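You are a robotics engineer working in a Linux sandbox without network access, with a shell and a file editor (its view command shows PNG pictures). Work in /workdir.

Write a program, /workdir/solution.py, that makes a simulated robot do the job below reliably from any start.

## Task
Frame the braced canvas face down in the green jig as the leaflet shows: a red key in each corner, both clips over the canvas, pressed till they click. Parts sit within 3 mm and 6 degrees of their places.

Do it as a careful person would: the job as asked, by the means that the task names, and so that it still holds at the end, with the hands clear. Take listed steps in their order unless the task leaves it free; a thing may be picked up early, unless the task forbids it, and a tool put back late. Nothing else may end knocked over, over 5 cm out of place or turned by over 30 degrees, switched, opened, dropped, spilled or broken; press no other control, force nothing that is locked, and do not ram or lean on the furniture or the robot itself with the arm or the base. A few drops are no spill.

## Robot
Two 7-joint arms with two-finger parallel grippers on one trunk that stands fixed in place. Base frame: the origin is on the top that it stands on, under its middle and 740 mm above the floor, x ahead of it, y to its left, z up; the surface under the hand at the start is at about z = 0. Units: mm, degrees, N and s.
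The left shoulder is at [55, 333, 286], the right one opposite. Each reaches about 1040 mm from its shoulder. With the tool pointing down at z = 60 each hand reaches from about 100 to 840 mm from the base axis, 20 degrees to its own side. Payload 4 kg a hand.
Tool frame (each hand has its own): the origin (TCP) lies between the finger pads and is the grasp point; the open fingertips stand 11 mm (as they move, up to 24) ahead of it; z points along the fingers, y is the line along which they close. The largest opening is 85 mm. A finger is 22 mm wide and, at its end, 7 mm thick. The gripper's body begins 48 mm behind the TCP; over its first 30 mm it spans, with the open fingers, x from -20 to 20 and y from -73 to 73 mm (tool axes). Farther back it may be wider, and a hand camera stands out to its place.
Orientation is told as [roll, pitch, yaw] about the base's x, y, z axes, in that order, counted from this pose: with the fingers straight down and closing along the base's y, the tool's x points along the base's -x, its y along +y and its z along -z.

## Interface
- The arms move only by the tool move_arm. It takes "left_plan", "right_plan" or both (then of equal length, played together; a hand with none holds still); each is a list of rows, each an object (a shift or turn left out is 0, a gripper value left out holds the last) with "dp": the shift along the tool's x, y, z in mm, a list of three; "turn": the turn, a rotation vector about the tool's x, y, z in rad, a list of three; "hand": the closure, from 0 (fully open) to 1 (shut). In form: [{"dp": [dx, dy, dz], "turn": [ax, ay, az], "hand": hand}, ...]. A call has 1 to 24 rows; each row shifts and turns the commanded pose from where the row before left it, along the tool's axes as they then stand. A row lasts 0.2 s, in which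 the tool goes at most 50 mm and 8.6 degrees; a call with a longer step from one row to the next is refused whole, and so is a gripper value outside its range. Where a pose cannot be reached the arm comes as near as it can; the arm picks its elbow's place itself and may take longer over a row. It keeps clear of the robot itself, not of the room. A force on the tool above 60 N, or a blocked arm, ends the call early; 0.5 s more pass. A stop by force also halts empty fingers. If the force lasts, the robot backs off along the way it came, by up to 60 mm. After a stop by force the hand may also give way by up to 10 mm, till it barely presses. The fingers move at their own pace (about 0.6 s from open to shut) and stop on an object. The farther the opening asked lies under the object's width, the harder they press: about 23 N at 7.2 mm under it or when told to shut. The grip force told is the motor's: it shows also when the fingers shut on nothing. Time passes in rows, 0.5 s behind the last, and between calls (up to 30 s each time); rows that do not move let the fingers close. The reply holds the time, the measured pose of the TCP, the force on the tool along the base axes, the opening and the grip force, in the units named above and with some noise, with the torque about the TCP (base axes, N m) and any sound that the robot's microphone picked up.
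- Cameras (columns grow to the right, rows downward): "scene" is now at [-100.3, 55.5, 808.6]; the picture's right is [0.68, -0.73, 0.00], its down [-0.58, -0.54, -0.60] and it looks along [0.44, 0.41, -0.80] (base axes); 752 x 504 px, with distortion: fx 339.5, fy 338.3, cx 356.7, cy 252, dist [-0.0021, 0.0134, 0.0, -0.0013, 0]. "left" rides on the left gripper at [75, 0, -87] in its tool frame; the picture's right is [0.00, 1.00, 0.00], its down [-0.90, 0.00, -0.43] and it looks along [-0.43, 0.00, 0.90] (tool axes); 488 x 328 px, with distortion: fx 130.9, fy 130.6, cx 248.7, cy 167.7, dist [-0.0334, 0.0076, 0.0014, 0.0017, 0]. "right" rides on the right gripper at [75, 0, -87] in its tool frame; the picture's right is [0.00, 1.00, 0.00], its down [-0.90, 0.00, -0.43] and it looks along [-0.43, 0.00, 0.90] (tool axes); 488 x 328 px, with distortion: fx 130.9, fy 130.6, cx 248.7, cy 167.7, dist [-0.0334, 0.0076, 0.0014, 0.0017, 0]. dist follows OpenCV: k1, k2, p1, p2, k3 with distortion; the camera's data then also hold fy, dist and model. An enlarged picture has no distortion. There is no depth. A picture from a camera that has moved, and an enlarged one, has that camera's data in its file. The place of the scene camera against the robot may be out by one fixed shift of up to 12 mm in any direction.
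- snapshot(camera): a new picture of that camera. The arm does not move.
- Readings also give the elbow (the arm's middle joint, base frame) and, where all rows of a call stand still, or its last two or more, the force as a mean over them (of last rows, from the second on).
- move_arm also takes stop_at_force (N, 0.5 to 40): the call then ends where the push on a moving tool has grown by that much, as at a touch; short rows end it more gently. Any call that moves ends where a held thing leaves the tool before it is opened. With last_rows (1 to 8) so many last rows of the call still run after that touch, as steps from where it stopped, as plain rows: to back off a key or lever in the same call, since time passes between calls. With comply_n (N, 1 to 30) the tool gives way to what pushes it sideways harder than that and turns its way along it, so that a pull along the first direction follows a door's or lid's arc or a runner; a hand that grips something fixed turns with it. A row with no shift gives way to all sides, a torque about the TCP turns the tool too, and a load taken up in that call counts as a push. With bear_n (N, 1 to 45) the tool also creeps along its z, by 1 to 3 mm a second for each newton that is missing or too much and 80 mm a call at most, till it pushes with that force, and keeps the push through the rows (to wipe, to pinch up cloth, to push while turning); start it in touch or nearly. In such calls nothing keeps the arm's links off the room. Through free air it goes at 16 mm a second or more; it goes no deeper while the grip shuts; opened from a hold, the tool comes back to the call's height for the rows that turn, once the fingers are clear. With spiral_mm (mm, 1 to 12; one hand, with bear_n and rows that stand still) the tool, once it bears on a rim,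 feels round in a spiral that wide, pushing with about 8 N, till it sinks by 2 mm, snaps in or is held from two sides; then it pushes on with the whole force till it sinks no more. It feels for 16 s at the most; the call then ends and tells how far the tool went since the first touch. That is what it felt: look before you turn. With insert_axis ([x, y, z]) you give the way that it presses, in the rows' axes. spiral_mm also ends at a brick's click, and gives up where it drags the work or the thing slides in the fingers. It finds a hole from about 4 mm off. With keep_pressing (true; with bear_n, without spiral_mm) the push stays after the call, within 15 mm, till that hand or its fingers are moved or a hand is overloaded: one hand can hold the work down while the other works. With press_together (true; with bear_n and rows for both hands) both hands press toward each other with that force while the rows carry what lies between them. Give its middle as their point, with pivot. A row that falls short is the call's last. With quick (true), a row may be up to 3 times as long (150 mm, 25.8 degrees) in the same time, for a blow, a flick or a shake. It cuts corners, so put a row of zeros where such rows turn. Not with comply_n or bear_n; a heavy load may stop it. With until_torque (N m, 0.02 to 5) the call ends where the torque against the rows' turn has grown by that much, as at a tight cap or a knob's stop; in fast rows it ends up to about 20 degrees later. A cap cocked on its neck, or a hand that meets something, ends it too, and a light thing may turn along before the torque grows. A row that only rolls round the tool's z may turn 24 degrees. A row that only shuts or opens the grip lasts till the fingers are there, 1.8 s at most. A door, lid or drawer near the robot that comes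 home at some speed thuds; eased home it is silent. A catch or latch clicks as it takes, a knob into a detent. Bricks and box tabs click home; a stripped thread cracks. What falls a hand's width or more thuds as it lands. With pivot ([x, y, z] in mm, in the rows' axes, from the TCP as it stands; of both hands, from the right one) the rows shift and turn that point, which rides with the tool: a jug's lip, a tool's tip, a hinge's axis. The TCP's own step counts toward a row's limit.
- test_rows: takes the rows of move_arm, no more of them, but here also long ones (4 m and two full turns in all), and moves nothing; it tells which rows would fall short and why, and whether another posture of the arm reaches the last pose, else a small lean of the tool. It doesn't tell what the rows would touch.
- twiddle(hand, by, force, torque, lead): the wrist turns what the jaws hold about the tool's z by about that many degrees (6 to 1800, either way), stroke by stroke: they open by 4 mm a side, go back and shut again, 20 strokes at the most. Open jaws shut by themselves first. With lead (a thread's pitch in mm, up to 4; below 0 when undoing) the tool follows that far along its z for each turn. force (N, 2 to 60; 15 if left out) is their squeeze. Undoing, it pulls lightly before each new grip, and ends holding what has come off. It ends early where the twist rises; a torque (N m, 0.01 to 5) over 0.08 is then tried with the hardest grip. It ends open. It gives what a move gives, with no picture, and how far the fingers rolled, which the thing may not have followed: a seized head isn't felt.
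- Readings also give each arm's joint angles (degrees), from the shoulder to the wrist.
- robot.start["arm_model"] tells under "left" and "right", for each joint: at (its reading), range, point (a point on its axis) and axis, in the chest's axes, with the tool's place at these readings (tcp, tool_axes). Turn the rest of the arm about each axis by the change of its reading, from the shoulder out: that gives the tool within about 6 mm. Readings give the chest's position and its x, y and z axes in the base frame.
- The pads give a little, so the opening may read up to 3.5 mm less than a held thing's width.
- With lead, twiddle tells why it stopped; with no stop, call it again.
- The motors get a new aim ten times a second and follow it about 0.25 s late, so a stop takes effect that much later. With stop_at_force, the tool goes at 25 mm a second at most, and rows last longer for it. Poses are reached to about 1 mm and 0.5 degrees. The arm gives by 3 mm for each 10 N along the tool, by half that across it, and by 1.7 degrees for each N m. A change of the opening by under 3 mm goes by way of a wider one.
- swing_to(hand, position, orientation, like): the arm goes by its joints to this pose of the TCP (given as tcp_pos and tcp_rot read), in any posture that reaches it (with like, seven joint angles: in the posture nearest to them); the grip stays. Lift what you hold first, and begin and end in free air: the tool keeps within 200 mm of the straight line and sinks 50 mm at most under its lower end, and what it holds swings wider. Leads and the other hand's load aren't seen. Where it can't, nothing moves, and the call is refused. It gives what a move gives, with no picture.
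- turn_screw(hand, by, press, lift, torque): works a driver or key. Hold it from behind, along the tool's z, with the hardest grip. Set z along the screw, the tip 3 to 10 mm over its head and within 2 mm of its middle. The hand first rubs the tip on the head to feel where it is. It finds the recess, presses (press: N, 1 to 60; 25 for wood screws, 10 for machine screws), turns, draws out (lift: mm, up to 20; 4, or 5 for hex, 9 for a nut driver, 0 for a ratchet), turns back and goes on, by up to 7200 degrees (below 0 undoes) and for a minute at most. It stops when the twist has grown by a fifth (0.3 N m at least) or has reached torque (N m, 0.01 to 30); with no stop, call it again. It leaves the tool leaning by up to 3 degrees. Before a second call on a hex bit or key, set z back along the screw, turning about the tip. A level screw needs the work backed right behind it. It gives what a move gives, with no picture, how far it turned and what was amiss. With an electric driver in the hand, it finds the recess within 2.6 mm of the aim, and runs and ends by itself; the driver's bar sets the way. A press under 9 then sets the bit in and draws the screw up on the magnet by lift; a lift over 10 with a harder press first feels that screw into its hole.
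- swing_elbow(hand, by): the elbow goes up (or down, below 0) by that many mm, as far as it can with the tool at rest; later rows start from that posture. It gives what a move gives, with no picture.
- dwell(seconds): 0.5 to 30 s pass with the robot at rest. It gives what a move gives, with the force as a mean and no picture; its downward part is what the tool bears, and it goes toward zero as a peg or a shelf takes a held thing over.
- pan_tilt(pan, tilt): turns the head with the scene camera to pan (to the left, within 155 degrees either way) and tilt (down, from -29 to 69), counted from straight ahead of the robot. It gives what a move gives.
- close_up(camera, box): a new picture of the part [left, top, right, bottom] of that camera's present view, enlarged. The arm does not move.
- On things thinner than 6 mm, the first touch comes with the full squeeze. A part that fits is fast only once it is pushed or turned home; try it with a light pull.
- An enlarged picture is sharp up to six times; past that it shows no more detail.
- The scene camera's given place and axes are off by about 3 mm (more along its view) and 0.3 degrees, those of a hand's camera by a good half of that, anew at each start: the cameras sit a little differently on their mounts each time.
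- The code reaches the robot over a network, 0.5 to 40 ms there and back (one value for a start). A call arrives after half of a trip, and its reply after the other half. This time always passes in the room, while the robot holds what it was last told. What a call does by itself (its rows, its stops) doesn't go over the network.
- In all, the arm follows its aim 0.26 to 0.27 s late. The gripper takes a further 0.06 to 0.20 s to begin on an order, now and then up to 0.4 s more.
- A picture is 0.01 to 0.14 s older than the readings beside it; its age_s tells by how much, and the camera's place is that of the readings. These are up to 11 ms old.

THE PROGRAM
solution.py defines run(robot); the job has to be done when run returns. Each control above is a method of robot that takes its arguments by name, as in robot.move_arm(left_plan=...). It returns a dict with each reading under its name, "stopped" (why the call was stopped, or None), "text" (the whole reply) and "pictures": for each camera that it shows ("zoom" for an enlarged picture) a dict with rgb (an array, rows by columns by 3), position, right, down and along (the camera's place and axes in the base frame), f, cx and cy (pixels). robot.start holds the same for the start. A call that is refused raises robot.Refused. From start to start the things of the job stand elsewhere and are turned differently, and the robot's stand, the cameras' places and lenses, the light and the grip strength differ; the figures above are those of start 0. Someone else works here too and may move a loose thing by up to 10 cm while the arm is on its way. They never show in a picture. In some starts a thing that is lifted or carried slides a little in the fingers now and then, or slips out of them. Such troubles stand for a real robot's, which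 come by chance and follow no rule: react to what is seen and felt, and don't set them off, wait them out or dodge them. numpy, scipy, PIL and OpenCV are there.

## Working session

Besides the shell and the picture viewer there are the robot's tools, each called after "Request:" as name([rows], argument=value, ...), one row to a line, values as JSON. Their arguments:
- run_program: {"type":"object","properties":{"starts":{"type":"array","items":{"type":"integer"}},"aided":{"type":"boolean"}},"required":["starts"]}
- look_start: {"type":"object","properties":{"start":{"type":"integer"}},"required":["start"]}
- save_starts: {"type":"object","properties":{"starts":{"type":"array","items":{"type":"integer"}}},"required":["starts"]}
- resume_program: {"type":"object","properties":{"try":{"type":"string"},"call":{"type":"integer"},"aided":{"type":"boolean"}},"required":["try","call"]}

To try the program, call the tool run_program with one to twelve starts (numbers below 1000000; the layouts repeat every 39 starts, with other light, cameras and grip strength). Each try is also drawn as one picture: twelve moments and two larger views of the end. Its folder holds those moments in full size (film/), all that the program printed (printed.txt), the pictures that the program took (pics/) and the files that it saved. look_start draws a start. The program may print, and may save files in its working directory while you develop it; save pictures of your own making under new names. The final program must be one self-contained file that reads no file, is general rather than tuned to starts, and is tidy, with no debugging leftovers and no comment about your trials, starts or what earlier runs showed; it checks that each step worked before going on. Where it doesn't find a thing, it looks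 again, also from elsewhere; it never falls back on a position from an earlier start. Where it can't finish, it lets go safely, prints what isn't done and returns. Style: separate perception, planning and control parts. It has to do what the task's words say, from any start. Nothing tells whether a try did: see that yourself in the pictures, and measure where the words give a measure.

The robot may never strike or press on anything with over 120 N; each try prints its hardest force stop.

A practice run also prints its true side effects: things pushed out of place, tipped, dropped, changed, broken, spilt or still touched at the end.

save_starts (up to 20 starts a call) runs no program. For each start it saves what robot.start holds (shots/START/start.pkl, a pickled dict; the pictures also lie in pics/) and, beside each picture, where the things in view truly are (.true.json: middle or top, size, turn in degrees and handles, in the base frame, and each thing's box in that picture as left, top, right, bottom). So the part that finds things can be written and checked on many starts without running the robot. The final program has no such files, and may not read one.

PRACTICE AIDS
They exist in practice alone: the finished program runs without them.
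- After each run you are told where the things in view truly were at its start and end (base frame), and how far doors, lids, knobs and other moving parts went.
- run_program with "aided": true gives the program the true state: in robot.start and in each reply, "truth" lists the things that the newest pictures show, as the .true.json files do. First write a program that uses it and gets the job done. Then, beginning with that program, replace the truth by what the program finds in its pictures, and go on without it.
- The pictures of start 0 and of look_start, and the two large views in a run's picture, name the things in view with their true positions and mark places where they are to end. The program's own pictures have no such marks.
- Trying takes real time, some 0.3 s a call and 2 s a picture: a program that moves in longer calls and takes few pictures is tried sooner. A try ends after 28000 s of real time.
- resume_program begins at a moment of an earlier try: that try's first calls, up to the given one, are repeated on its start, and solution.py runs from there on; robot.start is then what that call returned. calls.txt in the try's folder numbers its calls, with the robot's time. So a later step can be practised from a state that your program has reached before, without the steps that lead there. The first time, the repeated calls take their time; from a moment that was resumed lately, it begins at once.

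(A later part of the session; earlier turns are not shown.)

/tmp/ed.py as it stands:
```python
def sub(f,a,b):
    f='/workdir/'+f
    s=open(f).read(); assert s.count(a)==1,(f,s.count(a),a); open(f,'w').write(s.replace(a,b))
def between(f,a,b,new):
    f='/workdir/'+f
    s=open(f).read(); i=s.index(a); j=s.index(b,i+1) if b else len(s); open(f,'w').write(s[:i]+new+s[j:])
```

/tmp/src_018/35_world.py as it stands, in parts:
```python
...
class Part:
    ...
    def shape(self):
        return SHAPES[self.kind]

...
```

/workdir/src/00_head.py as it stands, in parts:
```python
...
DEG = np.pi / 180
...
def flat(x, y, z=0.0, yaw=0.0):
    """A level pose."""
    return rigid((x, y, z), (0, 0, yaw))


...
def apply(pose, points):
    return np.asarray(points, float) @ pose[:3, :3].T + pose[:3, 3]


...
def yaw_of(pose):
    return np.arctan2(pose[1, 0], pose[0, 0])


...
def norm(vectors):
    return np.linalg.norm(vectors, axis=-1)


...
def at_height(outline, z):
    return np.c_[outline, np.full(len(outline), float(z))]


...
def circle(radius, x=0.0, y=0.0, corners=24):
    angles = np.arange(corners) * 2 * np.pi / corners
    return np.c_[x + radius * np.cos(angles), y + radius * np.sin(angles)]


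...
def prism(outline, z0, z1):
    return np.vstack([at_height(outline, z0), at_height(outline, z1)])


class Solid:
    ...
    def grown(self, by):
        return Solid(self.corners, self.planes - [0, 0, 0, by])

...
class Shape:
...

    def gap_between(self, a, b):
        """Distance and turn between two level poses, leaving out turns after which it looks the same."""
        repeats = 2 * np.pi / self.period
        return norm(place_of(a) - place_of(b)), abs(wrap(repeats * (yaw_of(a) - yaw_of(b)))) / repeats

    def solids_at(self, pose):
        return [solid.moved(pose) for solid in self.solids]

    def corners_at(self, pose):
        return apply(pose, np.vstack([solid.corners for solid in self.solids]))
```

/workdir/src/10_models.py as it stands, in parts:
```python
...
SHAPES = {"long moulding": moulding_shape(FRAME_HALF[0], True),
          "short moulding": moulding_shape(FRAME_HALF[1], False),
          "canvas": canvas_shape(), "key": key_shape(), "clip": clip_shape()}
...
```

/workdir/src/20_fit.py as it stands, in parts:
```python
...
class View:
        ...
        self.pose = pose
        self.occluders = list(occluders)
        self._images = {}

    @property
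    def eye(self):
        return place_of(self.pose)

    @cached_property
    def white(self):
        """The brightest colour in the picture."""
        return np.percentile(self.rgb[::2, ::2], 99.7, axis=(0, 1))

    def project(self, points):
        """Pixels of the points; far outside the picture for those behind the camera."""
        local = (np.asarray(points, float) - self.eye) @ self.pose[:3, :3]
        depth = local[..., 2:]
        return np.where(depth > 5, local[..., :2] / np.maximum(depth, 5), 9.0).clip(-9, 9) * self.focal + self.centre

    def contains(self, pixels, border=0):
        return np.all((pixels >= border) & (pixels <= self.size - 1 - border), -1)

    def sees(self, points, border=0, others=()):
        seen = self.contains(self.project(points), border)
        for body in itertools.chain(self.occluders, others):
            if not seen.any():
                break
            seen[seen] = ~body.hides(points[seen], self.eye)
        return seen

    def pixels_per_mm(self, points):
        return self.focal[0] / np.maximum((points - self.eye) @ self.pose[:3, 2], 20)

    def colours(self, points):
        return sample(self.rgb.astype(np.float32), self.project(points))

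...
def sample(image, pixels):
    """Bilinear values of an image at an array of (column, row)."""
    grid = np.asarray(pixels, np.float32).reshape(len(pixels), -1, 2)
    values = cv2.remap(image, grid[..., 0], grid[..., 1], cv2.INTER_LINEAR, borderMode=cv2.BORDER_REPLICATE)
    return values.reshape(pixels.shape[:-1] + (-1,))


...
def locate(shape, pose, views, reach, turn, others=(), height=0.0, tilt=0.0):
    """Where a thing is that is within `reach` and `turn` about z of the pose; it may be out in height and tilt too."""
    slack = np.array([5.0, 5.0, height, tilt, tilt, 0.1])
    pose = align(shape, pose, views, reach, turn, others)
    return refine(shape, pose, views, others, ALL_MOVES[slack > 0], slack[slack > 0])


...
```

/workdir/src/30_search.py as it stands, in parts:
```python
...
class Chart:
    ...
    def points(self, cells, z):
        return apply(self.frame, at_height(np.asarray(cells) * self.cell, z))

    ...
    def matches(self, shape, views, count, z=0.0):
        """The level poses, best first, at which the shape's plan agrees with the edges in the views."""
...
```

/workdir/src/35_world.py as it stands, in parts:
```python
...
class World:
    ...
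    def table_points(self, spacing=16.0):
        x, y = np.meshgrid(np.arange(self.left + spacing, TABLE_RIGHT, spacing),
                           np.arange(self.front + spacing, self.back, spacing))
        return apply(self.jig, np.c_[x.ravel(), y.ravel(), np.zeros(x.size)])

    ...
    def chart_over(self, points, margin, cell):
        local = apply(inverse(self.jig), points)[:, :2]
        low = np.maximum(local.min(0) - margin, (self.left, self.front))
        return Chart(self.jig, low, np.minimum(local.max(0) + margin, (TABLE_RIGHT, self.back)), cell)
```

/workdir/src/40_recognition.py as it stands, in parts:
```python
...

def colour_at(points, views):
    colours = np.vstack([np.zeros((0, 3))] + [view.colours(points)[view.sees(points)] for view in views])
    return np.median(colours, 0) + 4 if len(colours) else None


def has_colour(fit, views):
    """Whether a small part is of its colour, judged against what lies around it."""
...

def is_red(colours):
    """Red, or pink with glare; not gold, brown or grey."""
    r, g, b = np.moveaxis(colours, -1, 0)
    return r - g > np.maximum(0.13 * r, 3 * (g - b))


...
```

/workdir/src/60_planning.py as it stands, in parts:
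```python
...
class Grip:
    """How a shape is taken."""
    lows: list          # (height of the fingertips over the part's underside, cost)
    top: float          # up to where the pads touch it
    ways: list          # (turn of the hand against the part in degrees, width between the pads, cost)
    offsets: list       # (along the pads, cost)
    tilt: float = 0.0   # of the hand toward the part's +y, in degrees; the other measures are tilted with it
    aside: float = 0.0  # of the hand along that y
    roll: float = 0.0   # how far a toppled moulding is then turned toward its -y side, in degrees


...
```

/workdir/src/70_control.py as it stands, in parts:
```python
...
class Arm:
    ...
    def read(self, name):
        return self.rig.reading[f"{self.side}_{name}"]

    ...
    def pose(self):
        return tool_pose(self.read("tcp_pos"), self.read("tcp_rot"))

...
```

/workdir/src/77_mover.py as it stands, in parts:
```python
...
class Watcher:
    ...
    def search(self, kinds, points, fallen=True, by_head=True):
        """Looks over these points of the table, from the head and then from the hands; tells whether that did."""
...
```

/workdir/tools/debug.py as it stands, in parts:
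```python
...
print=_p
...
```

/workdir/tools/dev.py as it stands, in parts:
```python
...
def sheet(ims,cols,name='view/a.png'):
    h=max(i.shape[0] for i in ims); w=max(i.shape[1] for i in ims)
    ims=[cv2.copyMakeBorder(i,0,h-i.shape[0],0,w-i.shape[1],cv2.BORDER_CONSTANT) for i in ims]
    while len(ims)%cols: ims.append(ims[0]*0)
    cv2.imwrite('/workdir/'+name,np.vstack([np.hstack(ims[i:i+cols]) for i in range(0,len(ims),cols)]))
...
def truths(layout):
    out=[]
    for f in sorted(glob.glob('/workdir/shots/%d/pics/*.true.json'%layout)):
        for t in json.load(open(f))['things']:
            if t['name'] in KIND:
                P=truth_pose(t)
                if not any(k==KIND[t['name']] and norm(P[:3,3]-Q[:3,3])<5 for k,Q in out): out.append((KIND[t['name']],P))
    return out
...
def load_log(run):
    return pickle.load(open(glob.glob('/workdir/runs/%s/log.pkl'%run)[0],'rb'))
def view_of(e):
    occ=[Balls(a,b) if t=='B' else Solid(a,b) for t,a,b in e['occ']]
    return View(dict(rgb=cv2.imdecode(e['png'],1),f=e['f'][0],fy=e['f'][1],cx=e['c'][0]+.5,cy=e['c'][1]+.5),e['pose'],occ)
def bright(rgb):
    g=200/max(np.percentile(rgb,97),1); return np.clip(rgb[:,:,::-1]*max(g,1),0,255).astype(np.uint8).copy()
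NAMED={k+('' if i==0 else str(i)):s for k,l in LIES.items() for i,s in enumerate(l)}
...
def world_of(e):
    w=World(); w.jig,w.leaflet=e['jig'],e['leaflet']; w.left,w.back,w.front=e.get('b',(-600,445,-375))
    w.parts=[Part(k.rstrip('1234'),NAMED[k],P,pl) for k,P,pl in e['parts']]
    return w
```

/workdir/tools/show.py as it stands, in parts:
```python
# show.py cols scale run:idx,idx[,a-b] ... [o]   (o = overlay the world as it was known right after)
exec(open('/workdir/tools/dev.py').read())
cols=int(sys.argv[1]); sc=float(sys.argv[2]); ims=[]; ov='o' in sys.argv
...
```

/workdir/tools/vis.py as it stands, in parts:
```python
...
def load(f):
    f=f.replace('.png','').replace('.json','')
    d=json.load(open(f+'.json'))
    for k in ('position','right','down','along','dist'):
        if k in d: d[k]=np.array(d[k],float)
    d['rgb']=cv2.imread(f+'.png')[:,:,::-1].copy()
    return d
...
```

```bash
cd /workdir; sed -n '1,30p;95,400p' runs/027_start167/trace.txt | cut -c1-170 | sed 's/moulding/m/g' | head -210
```

```text
[   0|  2] room (291.0 -104.8 0.0|-90.1) leaf (483.1 7.7 0.0|-94.8) -600 456 -372 dz 2.0
[   3|  8]   rec long m OK (319.8 221.8 0.3|-12.5) d (-0.0 -0.0 0.3|0.0) 0.79:0.70  [3, 4, 5, 6]
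[   3| 10]   rec long m OK (319.9 222.1 -0.2|-12.5) d (0.1 0.3 -0.2|-0.0) 0.91:0.78 0.77  [7, 8]
[   3| 10]   rec long m OK (298.0 103.4 -0.3|172.6) d (0.0 0.0 -0.3|-0.0) 0.79:0.62 0.64  [3, 4, 5, 6]
[   3| 10]   rec short m OK (261.5 -346.0 -0.3|-179.9) d (-0.0 -0.0 -0.3|0.0) 0.88:0.72  [3, 4, 5, 6]
[   3| 10]   rec short m OK (263.2 -277.8 -0.1|179.4) d (0.0 -0.0 -0.1|0.0) 0.87:0.71  [3, 4, 5, 6]
[   3| 10]   rec canvas OK (320.4 -514.4 -0.4|-6.7) d (-0.0 0.0 -0.4|-0.0) 0.86:0.82 0.79 0.78  [3, 4, 5, 6]
[   3| 11]   rec key OK (92.4 123.0 0.0|-65.1) d (-0.2 -0.6 0.0|6.5) 0.79:0.79  [9]
[   3| 12]   rec key OK (210.7 372.1 0.0|-56.6) d (0.0 -0.2 0.0|-0.7) 0.82:0.82  [10]
[   3| 13]   rec key OK (349.1 324.4 0.0|-49.3) d (-0.1 -0.2 0.0|2.3) 0.82:0.82  [11]
[   3| 14]   rec clip NO (683.1 -443.4 0.0|-41.6) d (-0.5 -1.5 0.0|69.8) 0.25:0.25  [12]
[   3| 15]   rec clip OK (165.4 346.6 0.0|134.4) d (0.1 -0.4 0.0|-0.6) 0.61:0.61  [13]
[  59| 35] mount (-0.4 -0.6 -6.7|-0.1 0.0 0.0) score 0.84 jig (295.3 -99.7 0.0|-90.1) 19..27
[  69| 37] see [ 159.7 -503.9    0. ] 124 right 28
[  69| 41]   rec clip NO (194.6 -626.6 0.0|-89.9) d (2.2 0.5 0.0|-1.4) 0.43:0.43  [31]
[  82| 43] see [124.2 430.8   0. ] 75 left 32
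[  90| 47] see [-7.3 -0.4  0. ] 5 left 34
[  90| 48] see [688.8 196.8   0. ] 45 None 35
[  90| 48] see [ 697.1 -154.6    0. ] 77 None 35
[  90| 48]   route 3 2.9s
[ 107| 51] see [ 31.6 383.5   0. ] 1 left 35
[ 107| 52] see [712.8  38.7   0. ] 30 None 36
[ 107| 52] FOUND False 9 cpu 35
[ 107| 52] PLAN long m left (302.5 108.4 0.0|172.6) -> 1 (376.8 -99.9 12.0|89.9) lean 0 gc 0.0 open 52 cost 1.3 2.4s
[ 118| 58]   rec long m OK (302.0 108.7 0.0|172.5) d (0.6 -0.2 0.0|-0.0) 0.90:0.72 0.74  [36, 37, 38]
[ 124| 61]   grip 34.1 F 43 err [ 0.7  0.6 -1. ]
[ 129| 65]   inhand long m 0.89:0.81 (-0.2 -0.1 0.6|-0.1 -0.2 -0.0) [39, 40]
[ 137| 68]   lower left -0.4 part-seat (0.1 -0.6 -0.4|0.0 -0.2 0.0) F [ 0.5 -0.4  0.8]
[ 140| 73]   rec long m OK (377.7 -99.5 12.2|89.9) d (0.4 -0.9 0.2|0.0) 0.95:0.84  [41, 42, 43]
[ 140| 73] FITTED long m 1 (0.4 -0.9 0.0|0.0) 43
[ 398|238]   lower left 4.6 part-seat (-0.6 1.2 4.6|0.1 0.2 0.2) F [-0.4  0.5  1.2]
[ 399|239] Setback: a key did not go into its place
[ 400|241]   inhand key 0.72:0.72 (-0.0 0.1 -0.1|0.1 0.0 -0.0) [103]
[ 400|242]   frame (-0.1 -0.9 0.0|0.0) (-0.7 -0.5 0.0|0.0) (-0.2 -0.2 0.0|-0.1) (-1.2 -0.4 0.0|-0.3) [104]
[ 406|246]   lower left -0.0 part-seat (0.6 0.1 -0.0|0.1 0.2 0.2) F [-0.4  0.8  0.5]
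[ 412|251]   press 0.1 F [ 1.4 -0.2  0.7]
[ 414|253]   key seen True [105]
[ 414|253] FITTED key 3 (-0.8 -0.4 0.0|-0.1) 105
[ 416|254] see [295.3 -99.7   0. ] 3 right 106
[ 416|257]   frame (-0.6 -0.4 0.0|-0.1) (-0.3 -0.6 0.0|-0.0) (-0.4 -0.3 0.0|-0.1) (-0.7 -0.4 0.0|-0.3) [106, 107, 108]
[ 416|257] PLAN canvas right (324.3 -509.3 0.0|-6.8) -> 0 (295.2 -99.8 18.5|89.8) lean 0 gc 0.0 open 36 cost 1.0 0.9s
[ 422|264]   rec canvas OK (324.9 -510.2 -0.3|-6.8) d (0.7 -0.8 -0.3|-0.0) 0.85:0.76 0.64 0.78 0.83  109..113
[ 429|267]   grip 17.8 F 43 err [-0.3  0.2  0.6]
[ 434|272]   inhand canvas 0.76:0.71 0.71 (1.6 -0.2 0.0|-0.1 -0.1 0.1) [114, 115, 116]
[ 441|275]   lower left 0.1 part-seat (0.5 -0.1 0.1|0.3 -0.0 0.2) F [-0.6  0.4 -1.2]
[ 444|282]   rec canvas OK (294.0 -99.0 18.3|89.9) d (0.8 1.2 -0.2|0.1) 0.91:0.88 0.87 0.90 0.89  117..121
[ 444|282] FITTED canvas 0 (-0.7 -1.3 0.0|180.0) 121
[ 444|282] PLAN clip right (168.7 351.8 0.0|135.0) -> 1 (374.2 -100.5 34.0|89.8) lean -12 gc 1.5 open 34 cost 2.9 1.4s
[ 452|285]   rec clip OK (169.0 351.5 0.0|134.5) d (-0.4 0.0 0.0|-0.5) 0.68:0.68 alt 0.37 0.32 0.44 [122]
[ 461|288]   grip 16.0 F 43 err [ 1.3 -0.8 -0.9]
[ 466|291]   inhand clip 0.67:0.67 (0.1 0.0 0.3|-0.0 0.0 -0.1) [123]
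[ 466|293]   frame (-0.2 -0.2 0.0|-0.1) (-0.3 -0.6 0.0|-0.0) (-0.4 -0.3 0.0|-0.1) (-0.8 -0.1 0.0|-0.3) [124, 125]
[ 473|296]     heard: snap
[ 473|296]   lower left -0.1 part-seat (0.8 0.3 -0.1|-0.0 0.0 0.0) F [ 0.2 -0.8  0.8]
[ 475|299]   rec clip OK (373.9 -99.0 34.0|89.4) d (1.0 0.1 0.0|-0.4) 0.80:0.80  [126]
[ 475|299] FITTED clip 1 (0.8 -0.1 0.0|-0.5) 126
[ 494|309]   rec clip1 OK (346.7 33.3 17.9|-93.1 t12) d (-0.2 3.4 0.7|177.8 t24) 0.61:0.61 alt 0.46 0.59 0.38 [135]
[ 494|310]   rec clip NO (242.5 33.7 15.1|95.5 t29) d (-0.6 -1.3 -0.0|3.1 t2) 0.27:0.27 alt 0.25 0.28 0.27 [136]
[ 494|311]   rec clip2 OK (245.7 33.7 12.0|-86.9) d (-0.7 -0.8 0.0|-175.5) 0.52:0.52 alt 0.29 0.44 0.40 [137]
[ 494|312]   rec clip NO (692.1 -438.3 0.0|-0.0) d (-0.6 2.4 0.0|112.8) 0.20:0.20 alt 0.18 0.22 0.19 [138]
[ 494|313]   rec clip2 NO (168.8 -776.7 0.0|172.0) d (-2.3 2.6 0.0|79.6) 0.43:0.43 alt 0.35 0.43 0.42 [139]
[ 494|314]   rec clip NO (678.1 -388.7 0.0|3.3) d (3.1 -0.3 0.0|-5.9) 0.38:0.38 alt 0.35 0.22 0.32 [140]
[ 556|322] see [ 156.5 -509.8    0. ] 127 right 145
[ 556|326]   rec clip2 NO (268.2 -703.6 0.0|178.5) d (4.8 -1.6 0.0|80.4) 0.35:0.35 alt 0.30 0.34 0.33 [148]
[ 556|327]   rec clip NO (194.4 -626.2 0.0|-88.6) d (2.8 2.9 0.0|-7.0) 0.45:0.45 alt 0.44 0.39 0.33 [149]
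[ 556|328]   rec clip1 NO (190.8 -703.5 0.0|3.3) d (5.0 1.9 0.0|-78.7) 0.36:0.36 alt 0.27 0.33 0.30 [150]
[ 556|329]   rec clip2 NO (268.0 -625.6 0.0|-6.3) d (-7.2 0.7 0.0|83.8) 0.42:0.42 alt 0.39 0.40 0.32 [151]
[ 583|331] see [339.2  30.9  21.8] 1 right 152
[ 583|334]   rec clip1 NO (248.0 40.9 12.0|-85.6) d (6.3 1.0 0.0|-173.1) 0.46:0.46 alt 0.40 0.19 0.43 [154]
[ 583|335]   rec clip2 NO (339.2 40.9 12.0|-95.1) d (7.2 6.9 0.0|174.1) 0.46:0.46 alt 0.26 0.22 0.30 [155]
[ 614|337] see [-28.5 -11.    0. ] 12 right 156
[ 626|340] see [254.8  31.5  19.1] 1 right 157
[ 626|341]   route 5 14.4s
[ 673|346] see [ 48.3 392.8   0. ] 4 right 158
[ 673|347]   route 7 11.2s
[ 708|354] see [ 170.9 -764.2   10.6] 1 right 159
[ 708|356]   rec clip2 NO (172.5 -690.8 0.0|179.1) d (-0.8 -3.7 0.0|4.1) 0.35:0.35 alt 0.13 0.28 0.17 [160]
[ 708|357]   rec clip1 NO (197.3 -754.5 0.0|-85.6) d (0.1 7.9 0.0|4.1) 0.49:0.49 alt 0.31 0.46 0.32 [161]
[ 708|358]   rec clip2 OK (265.2 -754.6 0.0|-92.5) d (-0.1 -5.2 0.0|-2.2) 0.52:0.52 alt 0.24 0.51 0.32 [162]
[ 708|359]   rec clip2 OK (262.6 -754.3 0.0|-94.4) d (-0.7 7.9 0.0|-3.4) 0.52:0.52 alt 0.24 0.40 0.32 [163]
[ 708|359] see [694.8 200.5   0. ] 44 None 164
[ 708|359] see [ 706.  -134.9    0. ] 79 None 164
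[ 708|359] FOUND False 10 cpu 183
[ 731|361] see [226.2 -99.2  39. ] 1 right 164
[ 731|362]   rec clip NO (202.1 -104.3 34.0|3.6) d (5.2 -14.1 0.0|93.8) 0.22:0.22  [164]
[ 736|363] see [226.2 -99.2  39. ] 1 right 165
[ 736|364]   rec clip NO (201.7 -92.4 34.0|180.0) d (-6.8 -14.5 0.0|-89.9) 0.22:0.22  [165]
[ 747|368]   rec clip NO (217.1 -98.0 34.0|-164.4) d (-1.2 0.9 0.0|-74.3) 0.14:0.14  [167]
[ 752|369] see [243.6  20.4   0. ] 213 right 168
[ 752|376]   rec clip3 NO (187.1 44.9 12.0|4.4) d (4.3 -1.5 0.0|4.4) 0.43:0.43 alt 0.37 0.42 0.36 [174]
[ 779|377] see [ 199.5 -267.     0. ] 201 right 175
[ 779|383]   rec clip OK (194.3 -624.8 0.0|-83.5) d (-0.3 -0.9 0.0|3.9) 0.56:0.56 alt 0.45 0.35 0.37 [180]
[ 779|383] FOUND True 11 cpu 48
[ 779|383] PLAN clip right (194.3 -624.8 0.0|-83.5) -> 0 (216.2 -99.2 34.0|-90.1) lean 0 gc 0.0 open 34 cost 1.6 0.6s
[ 806|386]   rec clip1 NO (188.7 -623.8 0.0|-89.4) d (-1.6 -5.4 0.0|-5.8) 0.50:0.50 alt 0.36 0.37 0.36 [181]
[ 806|386] Setback: a clip is not where it was seen
[ 806|390]   rec clip1 NO (188.8 -623.8 0.0|-89.4) d (-0.2 -0.0 0.0|-1.2) 0.50:0.50 alt 0.34 0.37 0.35 [185]
[ 806|391]   rec clip2 NO (268.2 -703.7 0.0|179.2) d (0.2 -1.1 0.0|4.7) 0.50:0.50 alt 0.33 0.29 0.34 [186]
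[ 806|392]   rec clip2 NO (268.5 -623.9 0.0|-90.8) d (-5.0 3.3 0.0|-0.4) 0.47:0.47 alt 0.38 0.47 0.34 [187]
[ 806|393]   rec clip NO (184.9 -756.6 0.0|-90.5) d (-0.8 -0.3 0.0|-5.9) 0.27:0.27 alt 0.30 0.27 0.28 [188]
[ 845|401] see [ 115.  -585.9    0. ] 23 right 192
[ 858|403] see [ 396.  -743.9    0. ] 8 right 193
[ 858|405]   rec clip2 NO (411.5 -767.1 0.0|0.0) d (-0.2 1.5 0.0|83.3) 0.47:0.47 alt 0.25 0.44 0.27 [194]
[ 858|406]   rec clip2 NO (472.3 -745.1 0.0|94.8) d (0.0 -3.9 0.0|-1.2) 0.37:0.37 alt 0.21 0.31 0.25 [195]
[ 858|406] FOUND False 10 cpu 33
[ 882|419]   rec clip1 NO (245.3 -234.9 12.0|91.7) d (0.6 0.3 0.0|-179.4) 0.44:0.44 alt 0.24 0.36 0.27 [207]
[ 882|420]   rec clip2 OK (350.2 33.0 17.8|88.8 t12) d (-0.3 -0.1 -0.0|-0.1 t2) 0.59:0.59 alt 0.42 0.57 0.39 [208]
[ 882|421]   rec clip2 NO (303.6 -234.8 12.0|88.1) d (0.2 0.5 0.0|177.7) 0.35:0.35 alt 0.18 0.35 0.26 [209]
[ 882|422]   rec clip1 OK (348.9 32.7 23.8|-93.6 t27) d (-0.8 -6.0 3.0|-2.8) 0.59:0.59 alt 0.46 0.52 0.35 [210]
[ 882|423]   rec clip OK (249.8 430.5 0.0|-72.5) d (0.2 0.7 0.0|-87.4) 0.59:0.59 alt 0.33 0.34 0.44 [211]
[ 882|423] FOUND True 11 cpu 54
[ 882|423] PLAN clip left (249.8 430.5 0.0|-72.5) -> 0 (216.2 -99.2 34.0|-90.1) lean -24 gc 2.5 open 34 cost 5.3 1.0s
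[ 933|429]   rec clip OK (248.0 429.8 0.0|-70.1) d (0.2 -2.0 0.0|2.4) 0.59:0.59 alt 0.28 0.33 0.35 [212]
[ 940|432]   grip 15.7 F 42 err [ 0.4  0.1 -0.8]
[ 946|435]   inhand clip 0.75:0.75 (0.3 -0.2 0.5|0.0 -0.1 0.9) [213]
[ 946|437]   frame (-0.2 -0.2 0.0|-0.1) (-0.4 -0.8 0.0|0.1) (-0.3 0.2 0.0|-0.1) (-1.0 -0.3 0.0|-0.3) [214, 215]
[ 952|440]     heard: snap
[ 952|440]   lower left -0.3 part-seat (0.3 0.2 -0.3|-0.1 -0.2 -0.1) F [ 0.3 -0.8 -0.4]
[ 954|443]   rec clip OK (216.3 -99.5 34.0|-91.0) d (0.3 0.3 0.0|-0.9) 0.81:0.81  [216]
[ 954|443] FITTED clip 0 (-0.1 -0.5 0.0|-0.9) 216
[ 959|444] see [295.3 -99.7   0. ] 3 left 217
[ 959|445]   key seen True [217]
[ 959|445] FITTED key 1 (0.1 0.9 0.0|-0.0) 217
[ 959|446]   key seen False [218]
[ 964|447] see [213.7   7.9  33.5] 1 left 219
[ 964|448]   key seen True [219]
[ 964|448] FITTED key 2 (-0.1 -0.6 0.0|-0.0) 219
[ 964|449]   key seen True [220]
[ 964|449] FITTED key 0 (0.2 0.4 0.0|-0.1) 220
[ 964|449]   key seen False []
[ 969|450] see [ 212.7 -206.1   33.5] 1 left 221
[ 969|451]   key seen True [221]
[ 969|451] FITTED key 3 (-0.8 -0.4 0.0|-0.1) 221
[ 969|455]   rec canvas OK (293.7 -99.7 19.6|89.9) d (-0.7 0.3 1.1|0.0) 0.89:0.89 0.85 0.86  [222, 223, 224, 225]
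[ 969|455] FITTED canvas 0 (-0.1 -1.6 0.0|-180.0) 225
[ 975|456] see [363.9 -98.9  39. ] 1 left 226
[ 975|457]   rec clip OK (374.0 -99.3 34.0|89.9) d (-0.3 -0.1 0.0|0.5) 0.82:0.82  [226]
[ 975|457] FITTED clip 1 (0.5 -0.2 0.0|0.0) 226
[ 975|458]   rec clip OK (216.4 -98.8 34.0|-91.7) d (-0.7 0.1 0.0|-0.7) 0.83:0.83  [227]
[ 975|458] FITTED clip 0 (-0.8 -0.4 0.0|-1.5) 227
[ 982|459] The frame is finished.
[ 982|459] END real 1905 cpu 435 pics 228 fitted 11
```

```bash
cd /workdir; cat tools/show.py; cat > /tmp/t6.py <<'E'
exec(open('/workdir/tools/dev.py').read())
L=load_log('027_start167')['log']; P=np.array([[249.,431,8]])
ims=[]
for i,e in enumerate(L[:213]):
    v=view_of(e)
    if v.contains(v.project(P))[0] and (v.pixels_per_mm(P)[0]>0.6):
        x,y=v.project(P)[0]; s=v.pixels_per_mm(P)[0]
        im=cv2.getRectSubPix(bright(v.rgb),(int(130*s),int(130*s)),(float(x),float(y))); im=cv2.resize(im,(200,200),interpolation=cv2.INTER_CUBIC)
        cv2.putText(im,'%d %s %s %.1f'%(i,e['cam'][0],v.sees(P)[0],s),(2,12),0,0.45,(0,255,255),1); ims.append(im)
for i in (180,181,135,137,162):
    im=cv2.resize(bright(view_of(L[i]).rgb),(200,134)); cv2.putText(im,str(i),(2,12),0,0.45,(0,255,255),1); ims.append(im)
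sheet(ims,6); print(len(ims))
E
timeout 100 python3 /tmp/t6.py
```

```text
# show.py cols scale run:idx,idx[,a-b] ... [o]   (o = overlay the world as it was known right after)
exec(open('/workdir/tools/dev.py').read())
cols=int(sys.argv[1]); sc=float(sys.argv[2]); ims=[]; ov='o' in sys.argv
for a in sys.argv[3:]:
    if a=='o': continue
    run,ix=a.split(':'); L=load_log(run)['log']
    for t in ix.split(','):
        for i in range(int(t.split('-')[0]),int(t.split('-')[-1])+1):
            e=L[i]; v=view_of(e); im=bright(v.rgb)
            if ov:
                items=[(NAMED[k],P) for k,P,_ in e['parts']]+([(NAMED[e['load'][0]],e['tool']@e['load'][1])] if e['load'] else [])
                for sh,P in items+([(JIG,e['jig'])] if e['jig'] is not None else []):
                    for p in EdgePoints(sh,P,v,spacing=6).pixels: cv2.circle(im,tuple(np.round(p).astype(int).tolist()),1,(255,255,0),-1)
            im=cv2.resize(im,(int(488*sc),int(328*sc)),interpolation=cv2.INTER_AREA)
            cv2.putText(im,'%s:%d %s'%(run[-7:],i,e['cam']),(3,14),0,0.45,(0,255,255),1); ims.append(im)
sheet(ims,cols)
21
```

View /workdir/view/a.png

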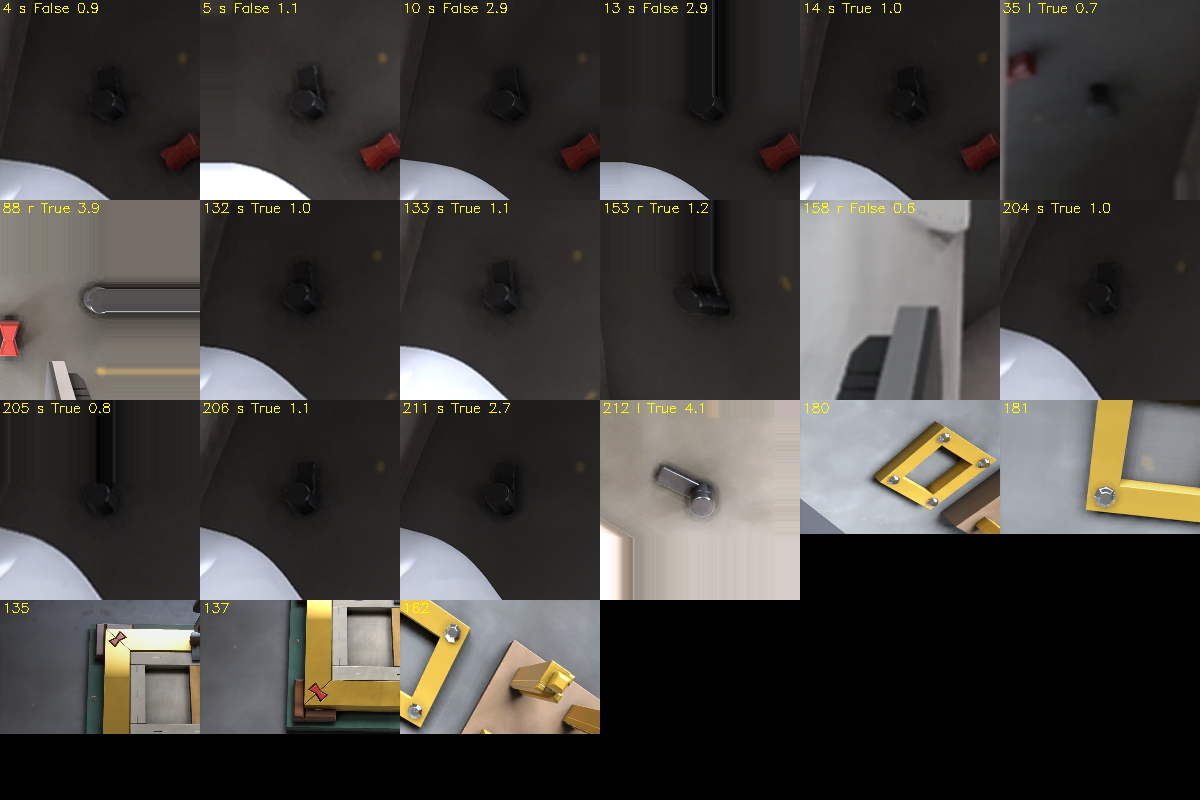

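```bash
cd /workdir; cat > /tmp/t7.py <<'E'
exec(open('/workdir/tools/dev.py').read())
L=load_log('027_start167')['log']; T=flat(249,430.5,0,-71*DEG); sh=SHAPES['clip']
for ix in ([14],[132],[133],[132,133],[204,205,206],[211],[35],[153]):
    vs=[view_of(L[i]) for i in ix]; w=world_of(L[ix[0]])
    pts=w.table_points(); pts=pts[vs[0].sees(pts)]
    ms=w.chart_over(pts,60,1.5).matches(sh,vs,60)
    r=[(i,round(s,2),P[:2,3].round(),round(yaw_of(P)/DEG)) for i,(s,P) in enumerate(ms) if norm(P[:2,3]-T[:2,3])<15]
    f=locate(sh,T,vs,8,0.3)
    body = colour_at(apply(f.pose, prism(circle(2.5, corners=6), 1, 6)), vs)
    ground = colour_at(apply(f.pose, at_height(circle(sh.radius + 12, corners=16), 0)), vs)
    print(ix,'rank',r[:1],'top %.2f'%ms[0][0],'fit %.2f'%f.score,f.pose[:2,3].round(),body,ground,has_colour(f,vs))
E
timeout 300 python3 /tmp/t7.py; python3 - <<'E'
exec(open('/workdir/tools/dev.py').read())
L=load_log('027_start167')['log']
print([(i,e['cam'][0],e['n']) for i,e in enumerate(L) if i<20 or 126<i<146])
E
```

```text
[14] rank [(28, 0.27, array([245., 425.]), -69)] top 0.46 fit 0.41 [245. 425.] [21.23 20.76 22.34] [35.38 33.38 31.27] True
[132] rank [(15, 0.29, array([250., 430.]), -69)] top 0.41 fit 0.46 [250. 430.] [23.45 22.68 23.2 ] [40.54 39.1  37.83] True
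[133] rank [(8, 0.3, array([249., 430.]), -69)] top 0.42 fit 0.46 [250. 430.] [27.78 26.91 27.87] [47.11 45.35 43.19] True
[132, 133] rank [(14, 0.3, array([250., 430.]), -69)] top 0.42 fit 0.47 [250. 430.] [24.45 23.64 25.27] [42.61 40.8  39.  ] True
[204, 205, 206] rank [(23, 0.27, array([239., 419.]), -41)] top 0.42 fit 0.44 [250. 430.] [24.2  23.34 24.85] [42.   40.   38.86] True
[211] rank [(1, 0.27, array([251., 430.]), -69)] top 0.28 fit 0.59 [250. 430.] [25.56 24.8  25.28] [39.48 37.01 35.96] True
[35] rank [(48, 0.2, array([250., 431.]), -62)] top 0.49 fit 0.27 [251. 434.] [18.38 17.76 18.74] [51.75 51.75 52.72] True
[153] rank [(2, 0.28, array([248., 431.]), -83)] top 0.29 fit 0.48 [249. 430.] [25.56 25.12 27.14] [46.56 44.33 41.81] True
[(0, 's', 1), (1, 's', 2), (2, 's', 4), (3, 's', 5), (4, 's', 6), (5, 's', 7), (6, 's', 8), (7, 's', 9), (8, 's', 10), (9, 's', 11), (10, 's', 12), (11, 's', 13), (12, 's', 14), (13, 's', 15), (14, 's', 18), (15, 's', 19), (16, 's', 21), (17, 's', 22), (18, 'l', 24), (19, 'l', 25), (127, 'r', 300), (128, 'r', 301), (129, 'r', 302), (130, 's', 304), (131, 's', 305), (132, 's', 306), (133, 's', 307), (134, 's', 308), (135, 's', 309), (136, 's', 310), (137, 's', 311), (138, 's', 312), (139, 's', 313), (140, 's', 314), (141, 's', 316), (142, 's', 317), (143, 's', 319), (144, 's', 320), (145, 'r', 323)]
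```

```bash
cd /workdir; cat > /tmp/ds.py <<'E'
exec(open('/workdir/tools/dev.py').read())
import os
part=int(sys.argv[1]); runs=sorted(d for d in os.listdir('runs') if d[:3] in('020','023','024','025','026','027') and os.path.exists('runs/%s/log.pkl'%d))
seen=set(); runs=[r for r in runs[::-1] if not (r[4:] in seen or seen.add(r[4:]))][part::2]
out=[]
for run in runs:
    L=load_log(run)['log']; k=int(run.split('start')[1])%39
    if L[-1]['jig'] is None: continue
    ix=[i for i,e in enumerate(L[:40]) if e['cam']=='scene' and e['jig'] is not None and e['leaflet'] is not None and e['b'][1] and 0.5<e['f'][0]/900<1.5]
    ix=[i for i in ix if i<ix[0]+8][:5]
    if not ix: continue
    vs=[view_of(L[i]) for i in ix]; w=world_of(L[ix[0]]); pts=w.table_points(); pts=pts[np.any([v.sees(pts) for v in vs],0)]
    T=[P for kk,P in truths(k) if kk=='clip']
    ms=w.chart_over(pts,50,1.5).matches(SHAPES['clip'],vs,100)
    out.append((run,ix,ms,T,[any(v.sees(apply(P,[(0,0,8),(0,20,2)])).all() for v in vs) for P in T]))
    pickle.dump(out,open('/tmp/ds%d.pkl'%part,'wb'))
E
(timeout 560 python3 /tmp/ds.py 0 &) ; timeout 560 python3 /tmp/ds.py 1; sleep 8; python3 -c "
import pickle
print([len(pickle.load(open('/tmp/ds%d.pkl'%i,'rb'))) for i in (0,1)])"
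```

```text
[18, 17]
```

```bash
cd /workdir; cat > /tmp/t8.py <<'E'
exec(open('/workdir/tools/dev.py').read())
def core(shape):
    return np.vstack([s.corners.mean(0)+0.6*(s.points(5)-s.corners.mean(0)) for s in shape.solids])
def halo(shape):
    c=shape.corners_at(np.eye(4))[:,:2]; a=circle(1,corners=20)
    return at_height(c[(a@c.T).argmax(1)]+7*a,0)
def cols(points,views,others=()):
    return np.vstack([np.zeros((0,3))]+[v.colours(points)[v.sees(points,0,others)] for v in views])+4
def feats(shape,pose,views):
    B=cols(apply(pose,core(shape)),views); G=cols(apply(pose,halo(shape)),views,[s.grown(2) for s in shape.solids_at(pose)])
    if len(B)<5 or len(G)<4: return None
    b=np.median(B,0); sat=np.log(B[:,0]/B[:,2]); gr=np.log(B[:,1]/B[:,0])
    neutral=((sat<0.25)&(gr<0.2)).mean()
    lum=np.log(G.sum(1)/b.sum())
    dark=np.log(np.median(G.sum(1))/B.sum(1))
    return neutral,(lum>0.12).mean(),(dark>0.12).mean(),np.median(lum),np.median(sat),np.median(gr)
if __name__=='__main__':
  rows=[]
  for run,ix,ms,T,vis in sum([pickle.load(open('/tmp/ds%d.pkl'%i,'rb')) for i in (0,1)],[]):
    L=load_log(run)['log']; vs=[view_of(L[i]) for i in ix]; w=world_of(L[ix[0]])
    for v in vs:
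        f=v.rgb.astype(np.float32); v.colours=(lambda v,f:lambda p:sample(f,v.project(p)))(v,f)
    for r,(s,P) in enumerate(ms):
        d=[norm(apply(P,(0,5,0))-apply(t,(0,5,0))) for t in T]; f=feats(SHAPES['clip'],P,vs)
        if f: rows.append((run,r,s,min(d),bool(np.array(vis)[np.argmin(d)]),P,f,int(np.argmin(d))))
  pickle.dump(rows,open('/tmp/rows.pkl','wb'))
E
timeout 560 python3 /tmp/t8.py; python3 - <<'E'
import pickle,numpy as np
np.set_printoptions(suppress=True,precision=2,linewidth=200)
R=pickle.load(open('/tmp/rows.pkl','rb')); DS={d[0]:d for i in (0,1) for d in pickle.load(open('/tmp/ds%d.pkl'%i,'rb'))}
for run in sorted(DS):
    rs=[r for r in R if r[0]==run]; m=lambda r:r[2]+0.3*r[6][0]*r[6][1]*r[6][2]
    o=sorted(rs,key=lambda r:-m(r)); txt=[]
    for j,v in enumerate(DS[run][4]):
        t=[r for r in o if r[3]<16 and r[7]==j]
        if t: txt.append('r%d>%d %.2f %s'%(t[0][1],[id(x) for x in o].index(id(t[0])),t[0][2],np.array(t[0][6])))
        elif v: txt.append('MISSED')
    fl=[r for r in o if r[3]>30][0]
    print(run[9:],*txt,'F %.2f %.2f'%(fl[2],np.prod(fl[6][:3])),sep=' | ')
E
```

```text
Traceback (most recent call last):
  File "<stdin>", line 3, in <module>
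FileNotFoundError: [Errno 2] No such file or directory: '/tmp/rows.pkl'
```

```bash
cd /workdir; sed -i 's/^def core(shape):/@lru_cache(None)\ndef core(shape):/; s/^def halo(shape):/@lru_cache(None)\ndef halo(shape):/' /tmp/t8.py; time timeout 400 python3 /tmp/t8.py; cat > /tmp/t9.py <<'E'
import pickle,numpy as np
np.set_printoptions(suppress=True,precision=2,linewidth=200)
R=pickle.load(open('/tmp/rows.pkl','rb')); DS={d[0]:d for i in (0,1) for d in pickle.load(open('/tmp/ds%d.pkl'%i,'rb'))}
for run in sorted(DS):
    rs=[r for r in R if r[0]==run]; m=lambda r:r[2]+0.3*r[6][0]*r[6][1]*r[6][2]
    o=sorted(rs,key=lambda r:-m(r)); txt=[]
    for j,v in enumerate(DS[run][4]):
        t=[r for r in o if r[3]<16 and r[7]==j]
        if t: txt.append('r%d>%d %.2f %s'%(t[0][1],[id(x) for x in o].index(id(t[0])),t[0][2],np.array(t[0][6])))
        elif v: txt.append('MISSED')
    fl=[r for r in o if r[3]>30][0]
    print(run[9:],*txt,'F %.2f %.2f'%(fl[2],np.prod(fl[6][:3])),sep=' | ')
E
python3 /tmp/t9.py
```

```text
43 | r4>0 0.43 [ 1.    1.    0.85  0.42 -0.01 -0.02] | r9>1 0.37 [ 1.    1.    0.89  0.44  0.02 -0.04] | F 0.48 0.21
45 | r0>0 0.48 [ 1.    0.9   0.88  0.46 -0.15  0.04] | F 0.26 1.00
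49 | r1>1 0.49 [ 0.95  0.8   0.97  0.37  0.14 -0.13] | r2>0 0.46 [ 0.96  1.    0.96  0.4   0.15 -0.14] | F 0.50 0.10
54 | r3>0 0.43 [ 1.    0.83  1.    0.59 -0.09  0.02] | F 0.52 0.21
57 | r60>1 0.26 [ 1.    1.    0.99  0.61 -0.06 -0.02] | r1>0 0.45 [ 1.    1.    1.    0.52  0.   -0.03] | F 0.31 0.83
41 | r0>0 0.46 [ 0.97  1.    0.96  0.42  0.1  -0.1 ] | F 0.23 0.86
88 | r0>1 0.52 [ 1.    0.8   0.98  0.38 -0.18  0.06] | r2>0 0.46 [ 1.    1.    0.99  0.38 -0.17  0.05] | F 0.44 0.43
80 | r18>0 0.31 [ 1.    1.    0.93  0.31 -0.03  0.  ] | F 0.27 1.00
84 | r0>0 0.50 [ 1.    0.97  0.85  0.46  0.04 -0.04] | F 0.26 0.94
85 | r3>1 0.44 [ 1.    0.95  0.97  0.37 -0.1   0.02] | r2>0 0.47 [ 1.    1.    1.    0.48 -0.08  0.  ] | F 0.54 0.23
86 | r10>1 0.37 [ 1.    1.    0.98  0.33 -0.1   0.01] | r2>0 0.42 [ 1.    1.    0.97  0.41 -0.1   0.  ] | F 0.28 1.00
89 | r23>1 0.32 [ 1.    1.    0.88  0.34  0.07 -0.07] | r2>0 0.40 [ 1.    0.81  0.95  0.26  0.09 -0.08] | F 0.24 1.00
93 | F 0.51 0.21
95 | r0>0 0.47 [ 1.    1.    0.98  0.54  0.06 -0.09] | F 0.29 0.88
97 | r9>4 0.37 [ 1.    0.66  0.58  0.15 -0.08  0.03] | r11>0 0.37 [ 1.    1.    0.96  0.4   0.06 -0.06] | F 0.23 1.00
127 | r0>1 0.50 [ 1.    0.8   0.97  0.38  0.03 -0.08] | r2>0 0.47 [ 1.    1.    0.97  0.38  0.03 -0.09] | F 0.50 0.15
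134 | r1>0 0.43 [ 1.    1.    0.99  0.42 -0.05 -0.03] | F 0.28 0.93
119 | r0>0 0.46 [ 1.    0.9   0.89  0.4   0.   -0.05] | F 0.23 0.96
120 | r4>0 0.40 [ 0.99  1.    0.99  0.35  0.12 -0.08] | F 0.29 0.91
124 | r4>0 0.41 [ 1.    0.95  1.    0.43 -0.15  0.05] | r9>1 0.38 [ 1.    1.    1.    0.37 -0.11  0.04] | F 0.32 0.92
125 | r8>1 0.39 [ 1.    1.    0.97  0.34 -0.09  0.02] | r2>0 0.43 [ 1.    1.    0.99  0.42 -0.09  0.01] | F 0.51 0.20
128 | r1>0 0.46 [ 1.    0.85  0.97  0.36 -0.02 -0.03] | F 0.32 0.93
132 | r3>0 0.42 [ 1.    0.86  1.    0.48 -0.04  0.  ] | F 0.52 0.24
135 | r44>1 0.28 [ 1.    1.    0.94  0.58 -0.12  0.  ] | r1>0 0.47 [ 1.    1.    0.77  0.44 -0.12  0.  ] | F 0.29 0.84
136 | r27>40 0.31 [ 1.    0.3   0.41  0.11 -0.14  0.04] | r17>0 0.33 [ 1.    1.    0.94  0.42 -0.11  0.01] | F 0.28 1.00
157 | r2>0 0.46 [ 1.    1.    1.    0.61  0.19 -0.14] | r22>2 0.35 [ 0.92  1.    1.    0.57  0.22 -0.15] | F 0.38 0.97
158 | r0>0 0.47 [ 1.    1.    0.9   0.41 -0.09 -0.01] | F 0.25 1.00
163 | r3>1 0.43 [ 1.    0.9   0.77  0.26  0.03 -0.06] | r2>0 0.44 [ 0.98  1.    0.99  0.43  0.04 -0.06] | F 0.55 0.13
164 | r9>1 0.38 [ 1.    1.    0.98  0.38 -0.16  0.02] | r2>0 0.43 [ 1.    1.    0.99  0.45 -0.15  0.01] | F 0.26 1.00
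165 | r2>0 0.46 [ 1.    1.    1.    0.35 -0.05  0.  ] | r10>1 0.37 [ 1.    0.95  0.85  0.32 -0.05  0.  ] | F 0.37 0.56
167 | r6>0 0.38 [ 1.    1.    0.98  0.46 -0.03 -0.04] | F 0.29 1.00
168 | F 0.25 1.00
170 | F 0.32 0.95
42 | r39>1 0.28 [ 1.    1.    1.    0.5   0.04 -0.07] | r1>0 0.47 [ 1.    1.    0.99  0.47  0.07 -0.1 ] | F 0.39 0.49
44 | F 0.27 1.00
58 | r17>1 0.33 [ 1.    0.78  0.97  0.32 -0.14  0.04] | r19>0 0.33 [ 1.    1.    1.    0.43 -0.08  0.  ] | F 0.27 0.93
real	0m19.010s
user	0m16.587s
sys	0m1.798s
```

```bash
cd /workdir; cat > /tmp/e2.py <<'E'
exec(open('/tmp/ed.py').read())
sub('src/00_head.py','''    def gap_between(self, a, b):
        """Distance and turn between two level''','''    @cached_property
    def core(self):
        """Points well inside the shape."""
        return np.vstack([0.6 * solid.points(5) + 0.4 * solid.corners.mean(0) for solid in self.solids])

    @cached_property
    def halo(self):
        """Points on the ground around the shape."""
        corners, outward = self.corners_at(np.eye(4))[:, :2], circle(7, corners=20)
        return at_height(corners[(outward @ corners.T).argmax(1)] + outward, 0)

    def gap_between(self, a, b):
        """Distance and turn between two level''')
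between('src/40_recognition.py','def colour_at(points, views):','def is_red(colours):','''def colours_at(points, views, others=()):
    """The colours at those of the points that are in sight."""
    return np.vstack([np.zeros((0, 3))] + [view.colours(points)[view.sees(points, 0, others)] for view in views])


def colour_match(shape, pose, views):
    """From 0 to 1: how much of a key is red, or how much of a clip is grey and darker than what lies around it."""
    body = colours_at(apply(pose, shape.core), views) + 4
    if shape.cue == "red":
        return is_red(body).sum() / (len(body) + 1)
    ground = colours_at(apply(pose, shape.halo), views, [solid.grown(2) for solid in shape.solids_at(pose)]) + 4
    grey = body[body.max(1) < 1.45 * body.min(1)]
    return (1.06 * grey.sum(1)[:, None] < ground.sum(1)).sum() / (len(body) * len(ground) + 1)


''')
sub('src/20_fit.py','''        return sample(self.rgb.astype(np.float32), self.project(points))''','''        return sample(self.rgb, self.project(points)).astype(float)''')
E
python3 /tmp/e2.py; cat > /tmp/t10.py <<'E'
exec(open('/workdir/tools/dev.py').read())
import os,re as _re
rows=[]
for run in sorted(d for d in os.listdir('runs') if d[:3] in('020','021','022','023','024','025','026','027') and os.path.exists('runs/%s/log.pkl'%d)):
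    L=load_log(run)['log']; k=int(run.split('start')[1])%39; T=truths(k)
    lines=open('runs/%s/trace.txt'%run).read().split('\n')
    for n,l in enumerate(lines):
        m=_re.search(r'rec ((?:clip|key)\d?) OK \((\S+) (\S+) (\S+)\|([-\d.]+)( t\d+)?\).* (\d\.\d\d):.*\[(\d+)\]$',l)
        if m:
            P=flat(*map(float,m.groups()[1:4]),float(m[5])*DEG); v=view_of(L[int(m[8])]); sh=NAMED[m[1]]
            known=any(kk==m[1].rstrip('123') and norm(P[:2,3]-Q[:2,3])<18 for kk,Q in T) or 'grip' in lines[n+1] or 'FITTED' in lines[n+1]
            rows.append((m[1],known,colour_match(sh,P,[v]),float(m[7]),run,int(m[8]),P[:3,3].round()))
for kind in ('clip','key'):
    t=[r for r in rows if r[0].startswith(kind) and r[1]]
    print(kind,len(t),'match pct',np.percentile([r[2] for r in t],[0,2,10,50]),'fit pct',np.percentile([r[3] for r in t],[0,2,10,50]))
    for r in sorted(t,key=lambda r:r[2])[:6]: print('   low',r[0],'%.2f'%r[2],*r[3:])
    for r in [r for r in rows if r[0].startswith(kind) and not r[1]][:45]: print('   other',r[0],'%.2f'%r[2],*r[3:])
E
timeout 500 python3 /tmp/t10.py
```

```text
clip 216 match pct [0.11 0.34 0.74 0.95] fit pct [0.56 0.59 0.66 0.75]
   low clip 0.11 0.69 020_start43 175 [642. 292.   0.]
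   low clip 0.22 0.78 027_start158 114 [479. 586.   0.]
   low clip 0.23 0.74 027_start163 110 [443. 259.   0.]
   low clip 0.31 0.76 020_start45 130 [296. 819.   0.]
   low clip 0.34 0.63 025_start120 32 [129. 351.   0.]
   low clip 0.35 0.64 026_start120 31 [130. 351.   0.]
   other clip 0.42 0.7 020_start43 174 [642. 292.   0.]
   other clip 0.95 0.8 027_start158 130 [223. 270.  34.]
   other clip1 0.49 0.61 027_start167 135 [347.  33.  18.]
   other clip2 0.60 0.52 027_start167 137 [246.  34.  12.]
   other clip2 0.20 0.52 027_start167 162 [ 265. -755.    0.]
   other clip2 0.22 0.52 027_start167 163 [ 263. -754.    0.]
   other clip 0.11 0.56 027_start167 180 [ 194. -625.    0.]
   other clip2 0.19 0.59 027_start167 208 [350.  33.  18.]
   other clip1 0.13 0.59 027_start167 210 [349.  33.  24.]
key 326 match pct [0.88 0.99 0.99 0.99] fit pct [0.57 0.66 0.74 0.81]
   low key 0.88 0.62 027_start170 121 [520. 790.   0.]
   low key 0.93 0.76 027_start170 122 [519. 792.   0.]
   low key 0.96 0.7 023_start97 14 [284.  61.   0.]
   low key 0.97 0.75 026_start125 43 [319.  56.   0.]
   low key 0.98 0.66 021_start56 11 [82. 35.  0.]
   low key 0.99 0.79 020_start43 19 [226. 428.   0.]
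   other key 0.99 0.82 020_start42 28 [ 60. 405.   0.]
   other key 0.99 0.84 020_start42 87 [ 60. 405.   0.]
   other key 0.99 0.84 020_start42 95 [ 60. 406.   0.]
   other key 0.99 0.84 020_start42 103 [ 60. 405.   0.]
   other key 0.99 0.84 020_start42 111 [ 59. 405.   0.]
   other key 0.99 0.84 020_start42 119 [ 60. 405.   0.]
   other key 0.99 0.84 020_start42 127 [ 60. 405.   0.]
   other key 0.99 0.84 020_start42 135 [ 60. 405.   0.]
   other key 0.99 0.84 020_start42 143 [ 60. 405.   0.]
   other key 0.99 0.84 020_start42 151 [ 60. 405.   0.]
   other key 0.99 0.84 020_start42 159 [ 59. 405.   0.]
   other key 0.99 0.84 020_start42 167 [ 60. 405.   0.]
   other key 0.99 0.84 020_start42 175 [ 60. 405.   0.]
   other key 0.99 0.84 020_start42 183 [ 60. 405.   0.]
   other key 0.99 0.84 020_start42 191 [ 59. 405.   0.]
   other key 0.99 0.83 020_start43 119 [544. 543.   0.]
   other key 0.99 0.75 020_start43 129 [442. 431.   0.]
   other key 0.99 0.77 025_start120 31 [ 59. 405.   0.]
   other key 0.99 0.75 026_start120 30 [ 60. 405.   0.]
   other key 0.99 0.81 027_start158 80 [483. 669.   0.]
   other key 0.99 0.81 027_start42 28 [ 60. 405.   0.]
   other key 0.99 0.86 027_start42 101 [ 60. 405.   0.]
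```

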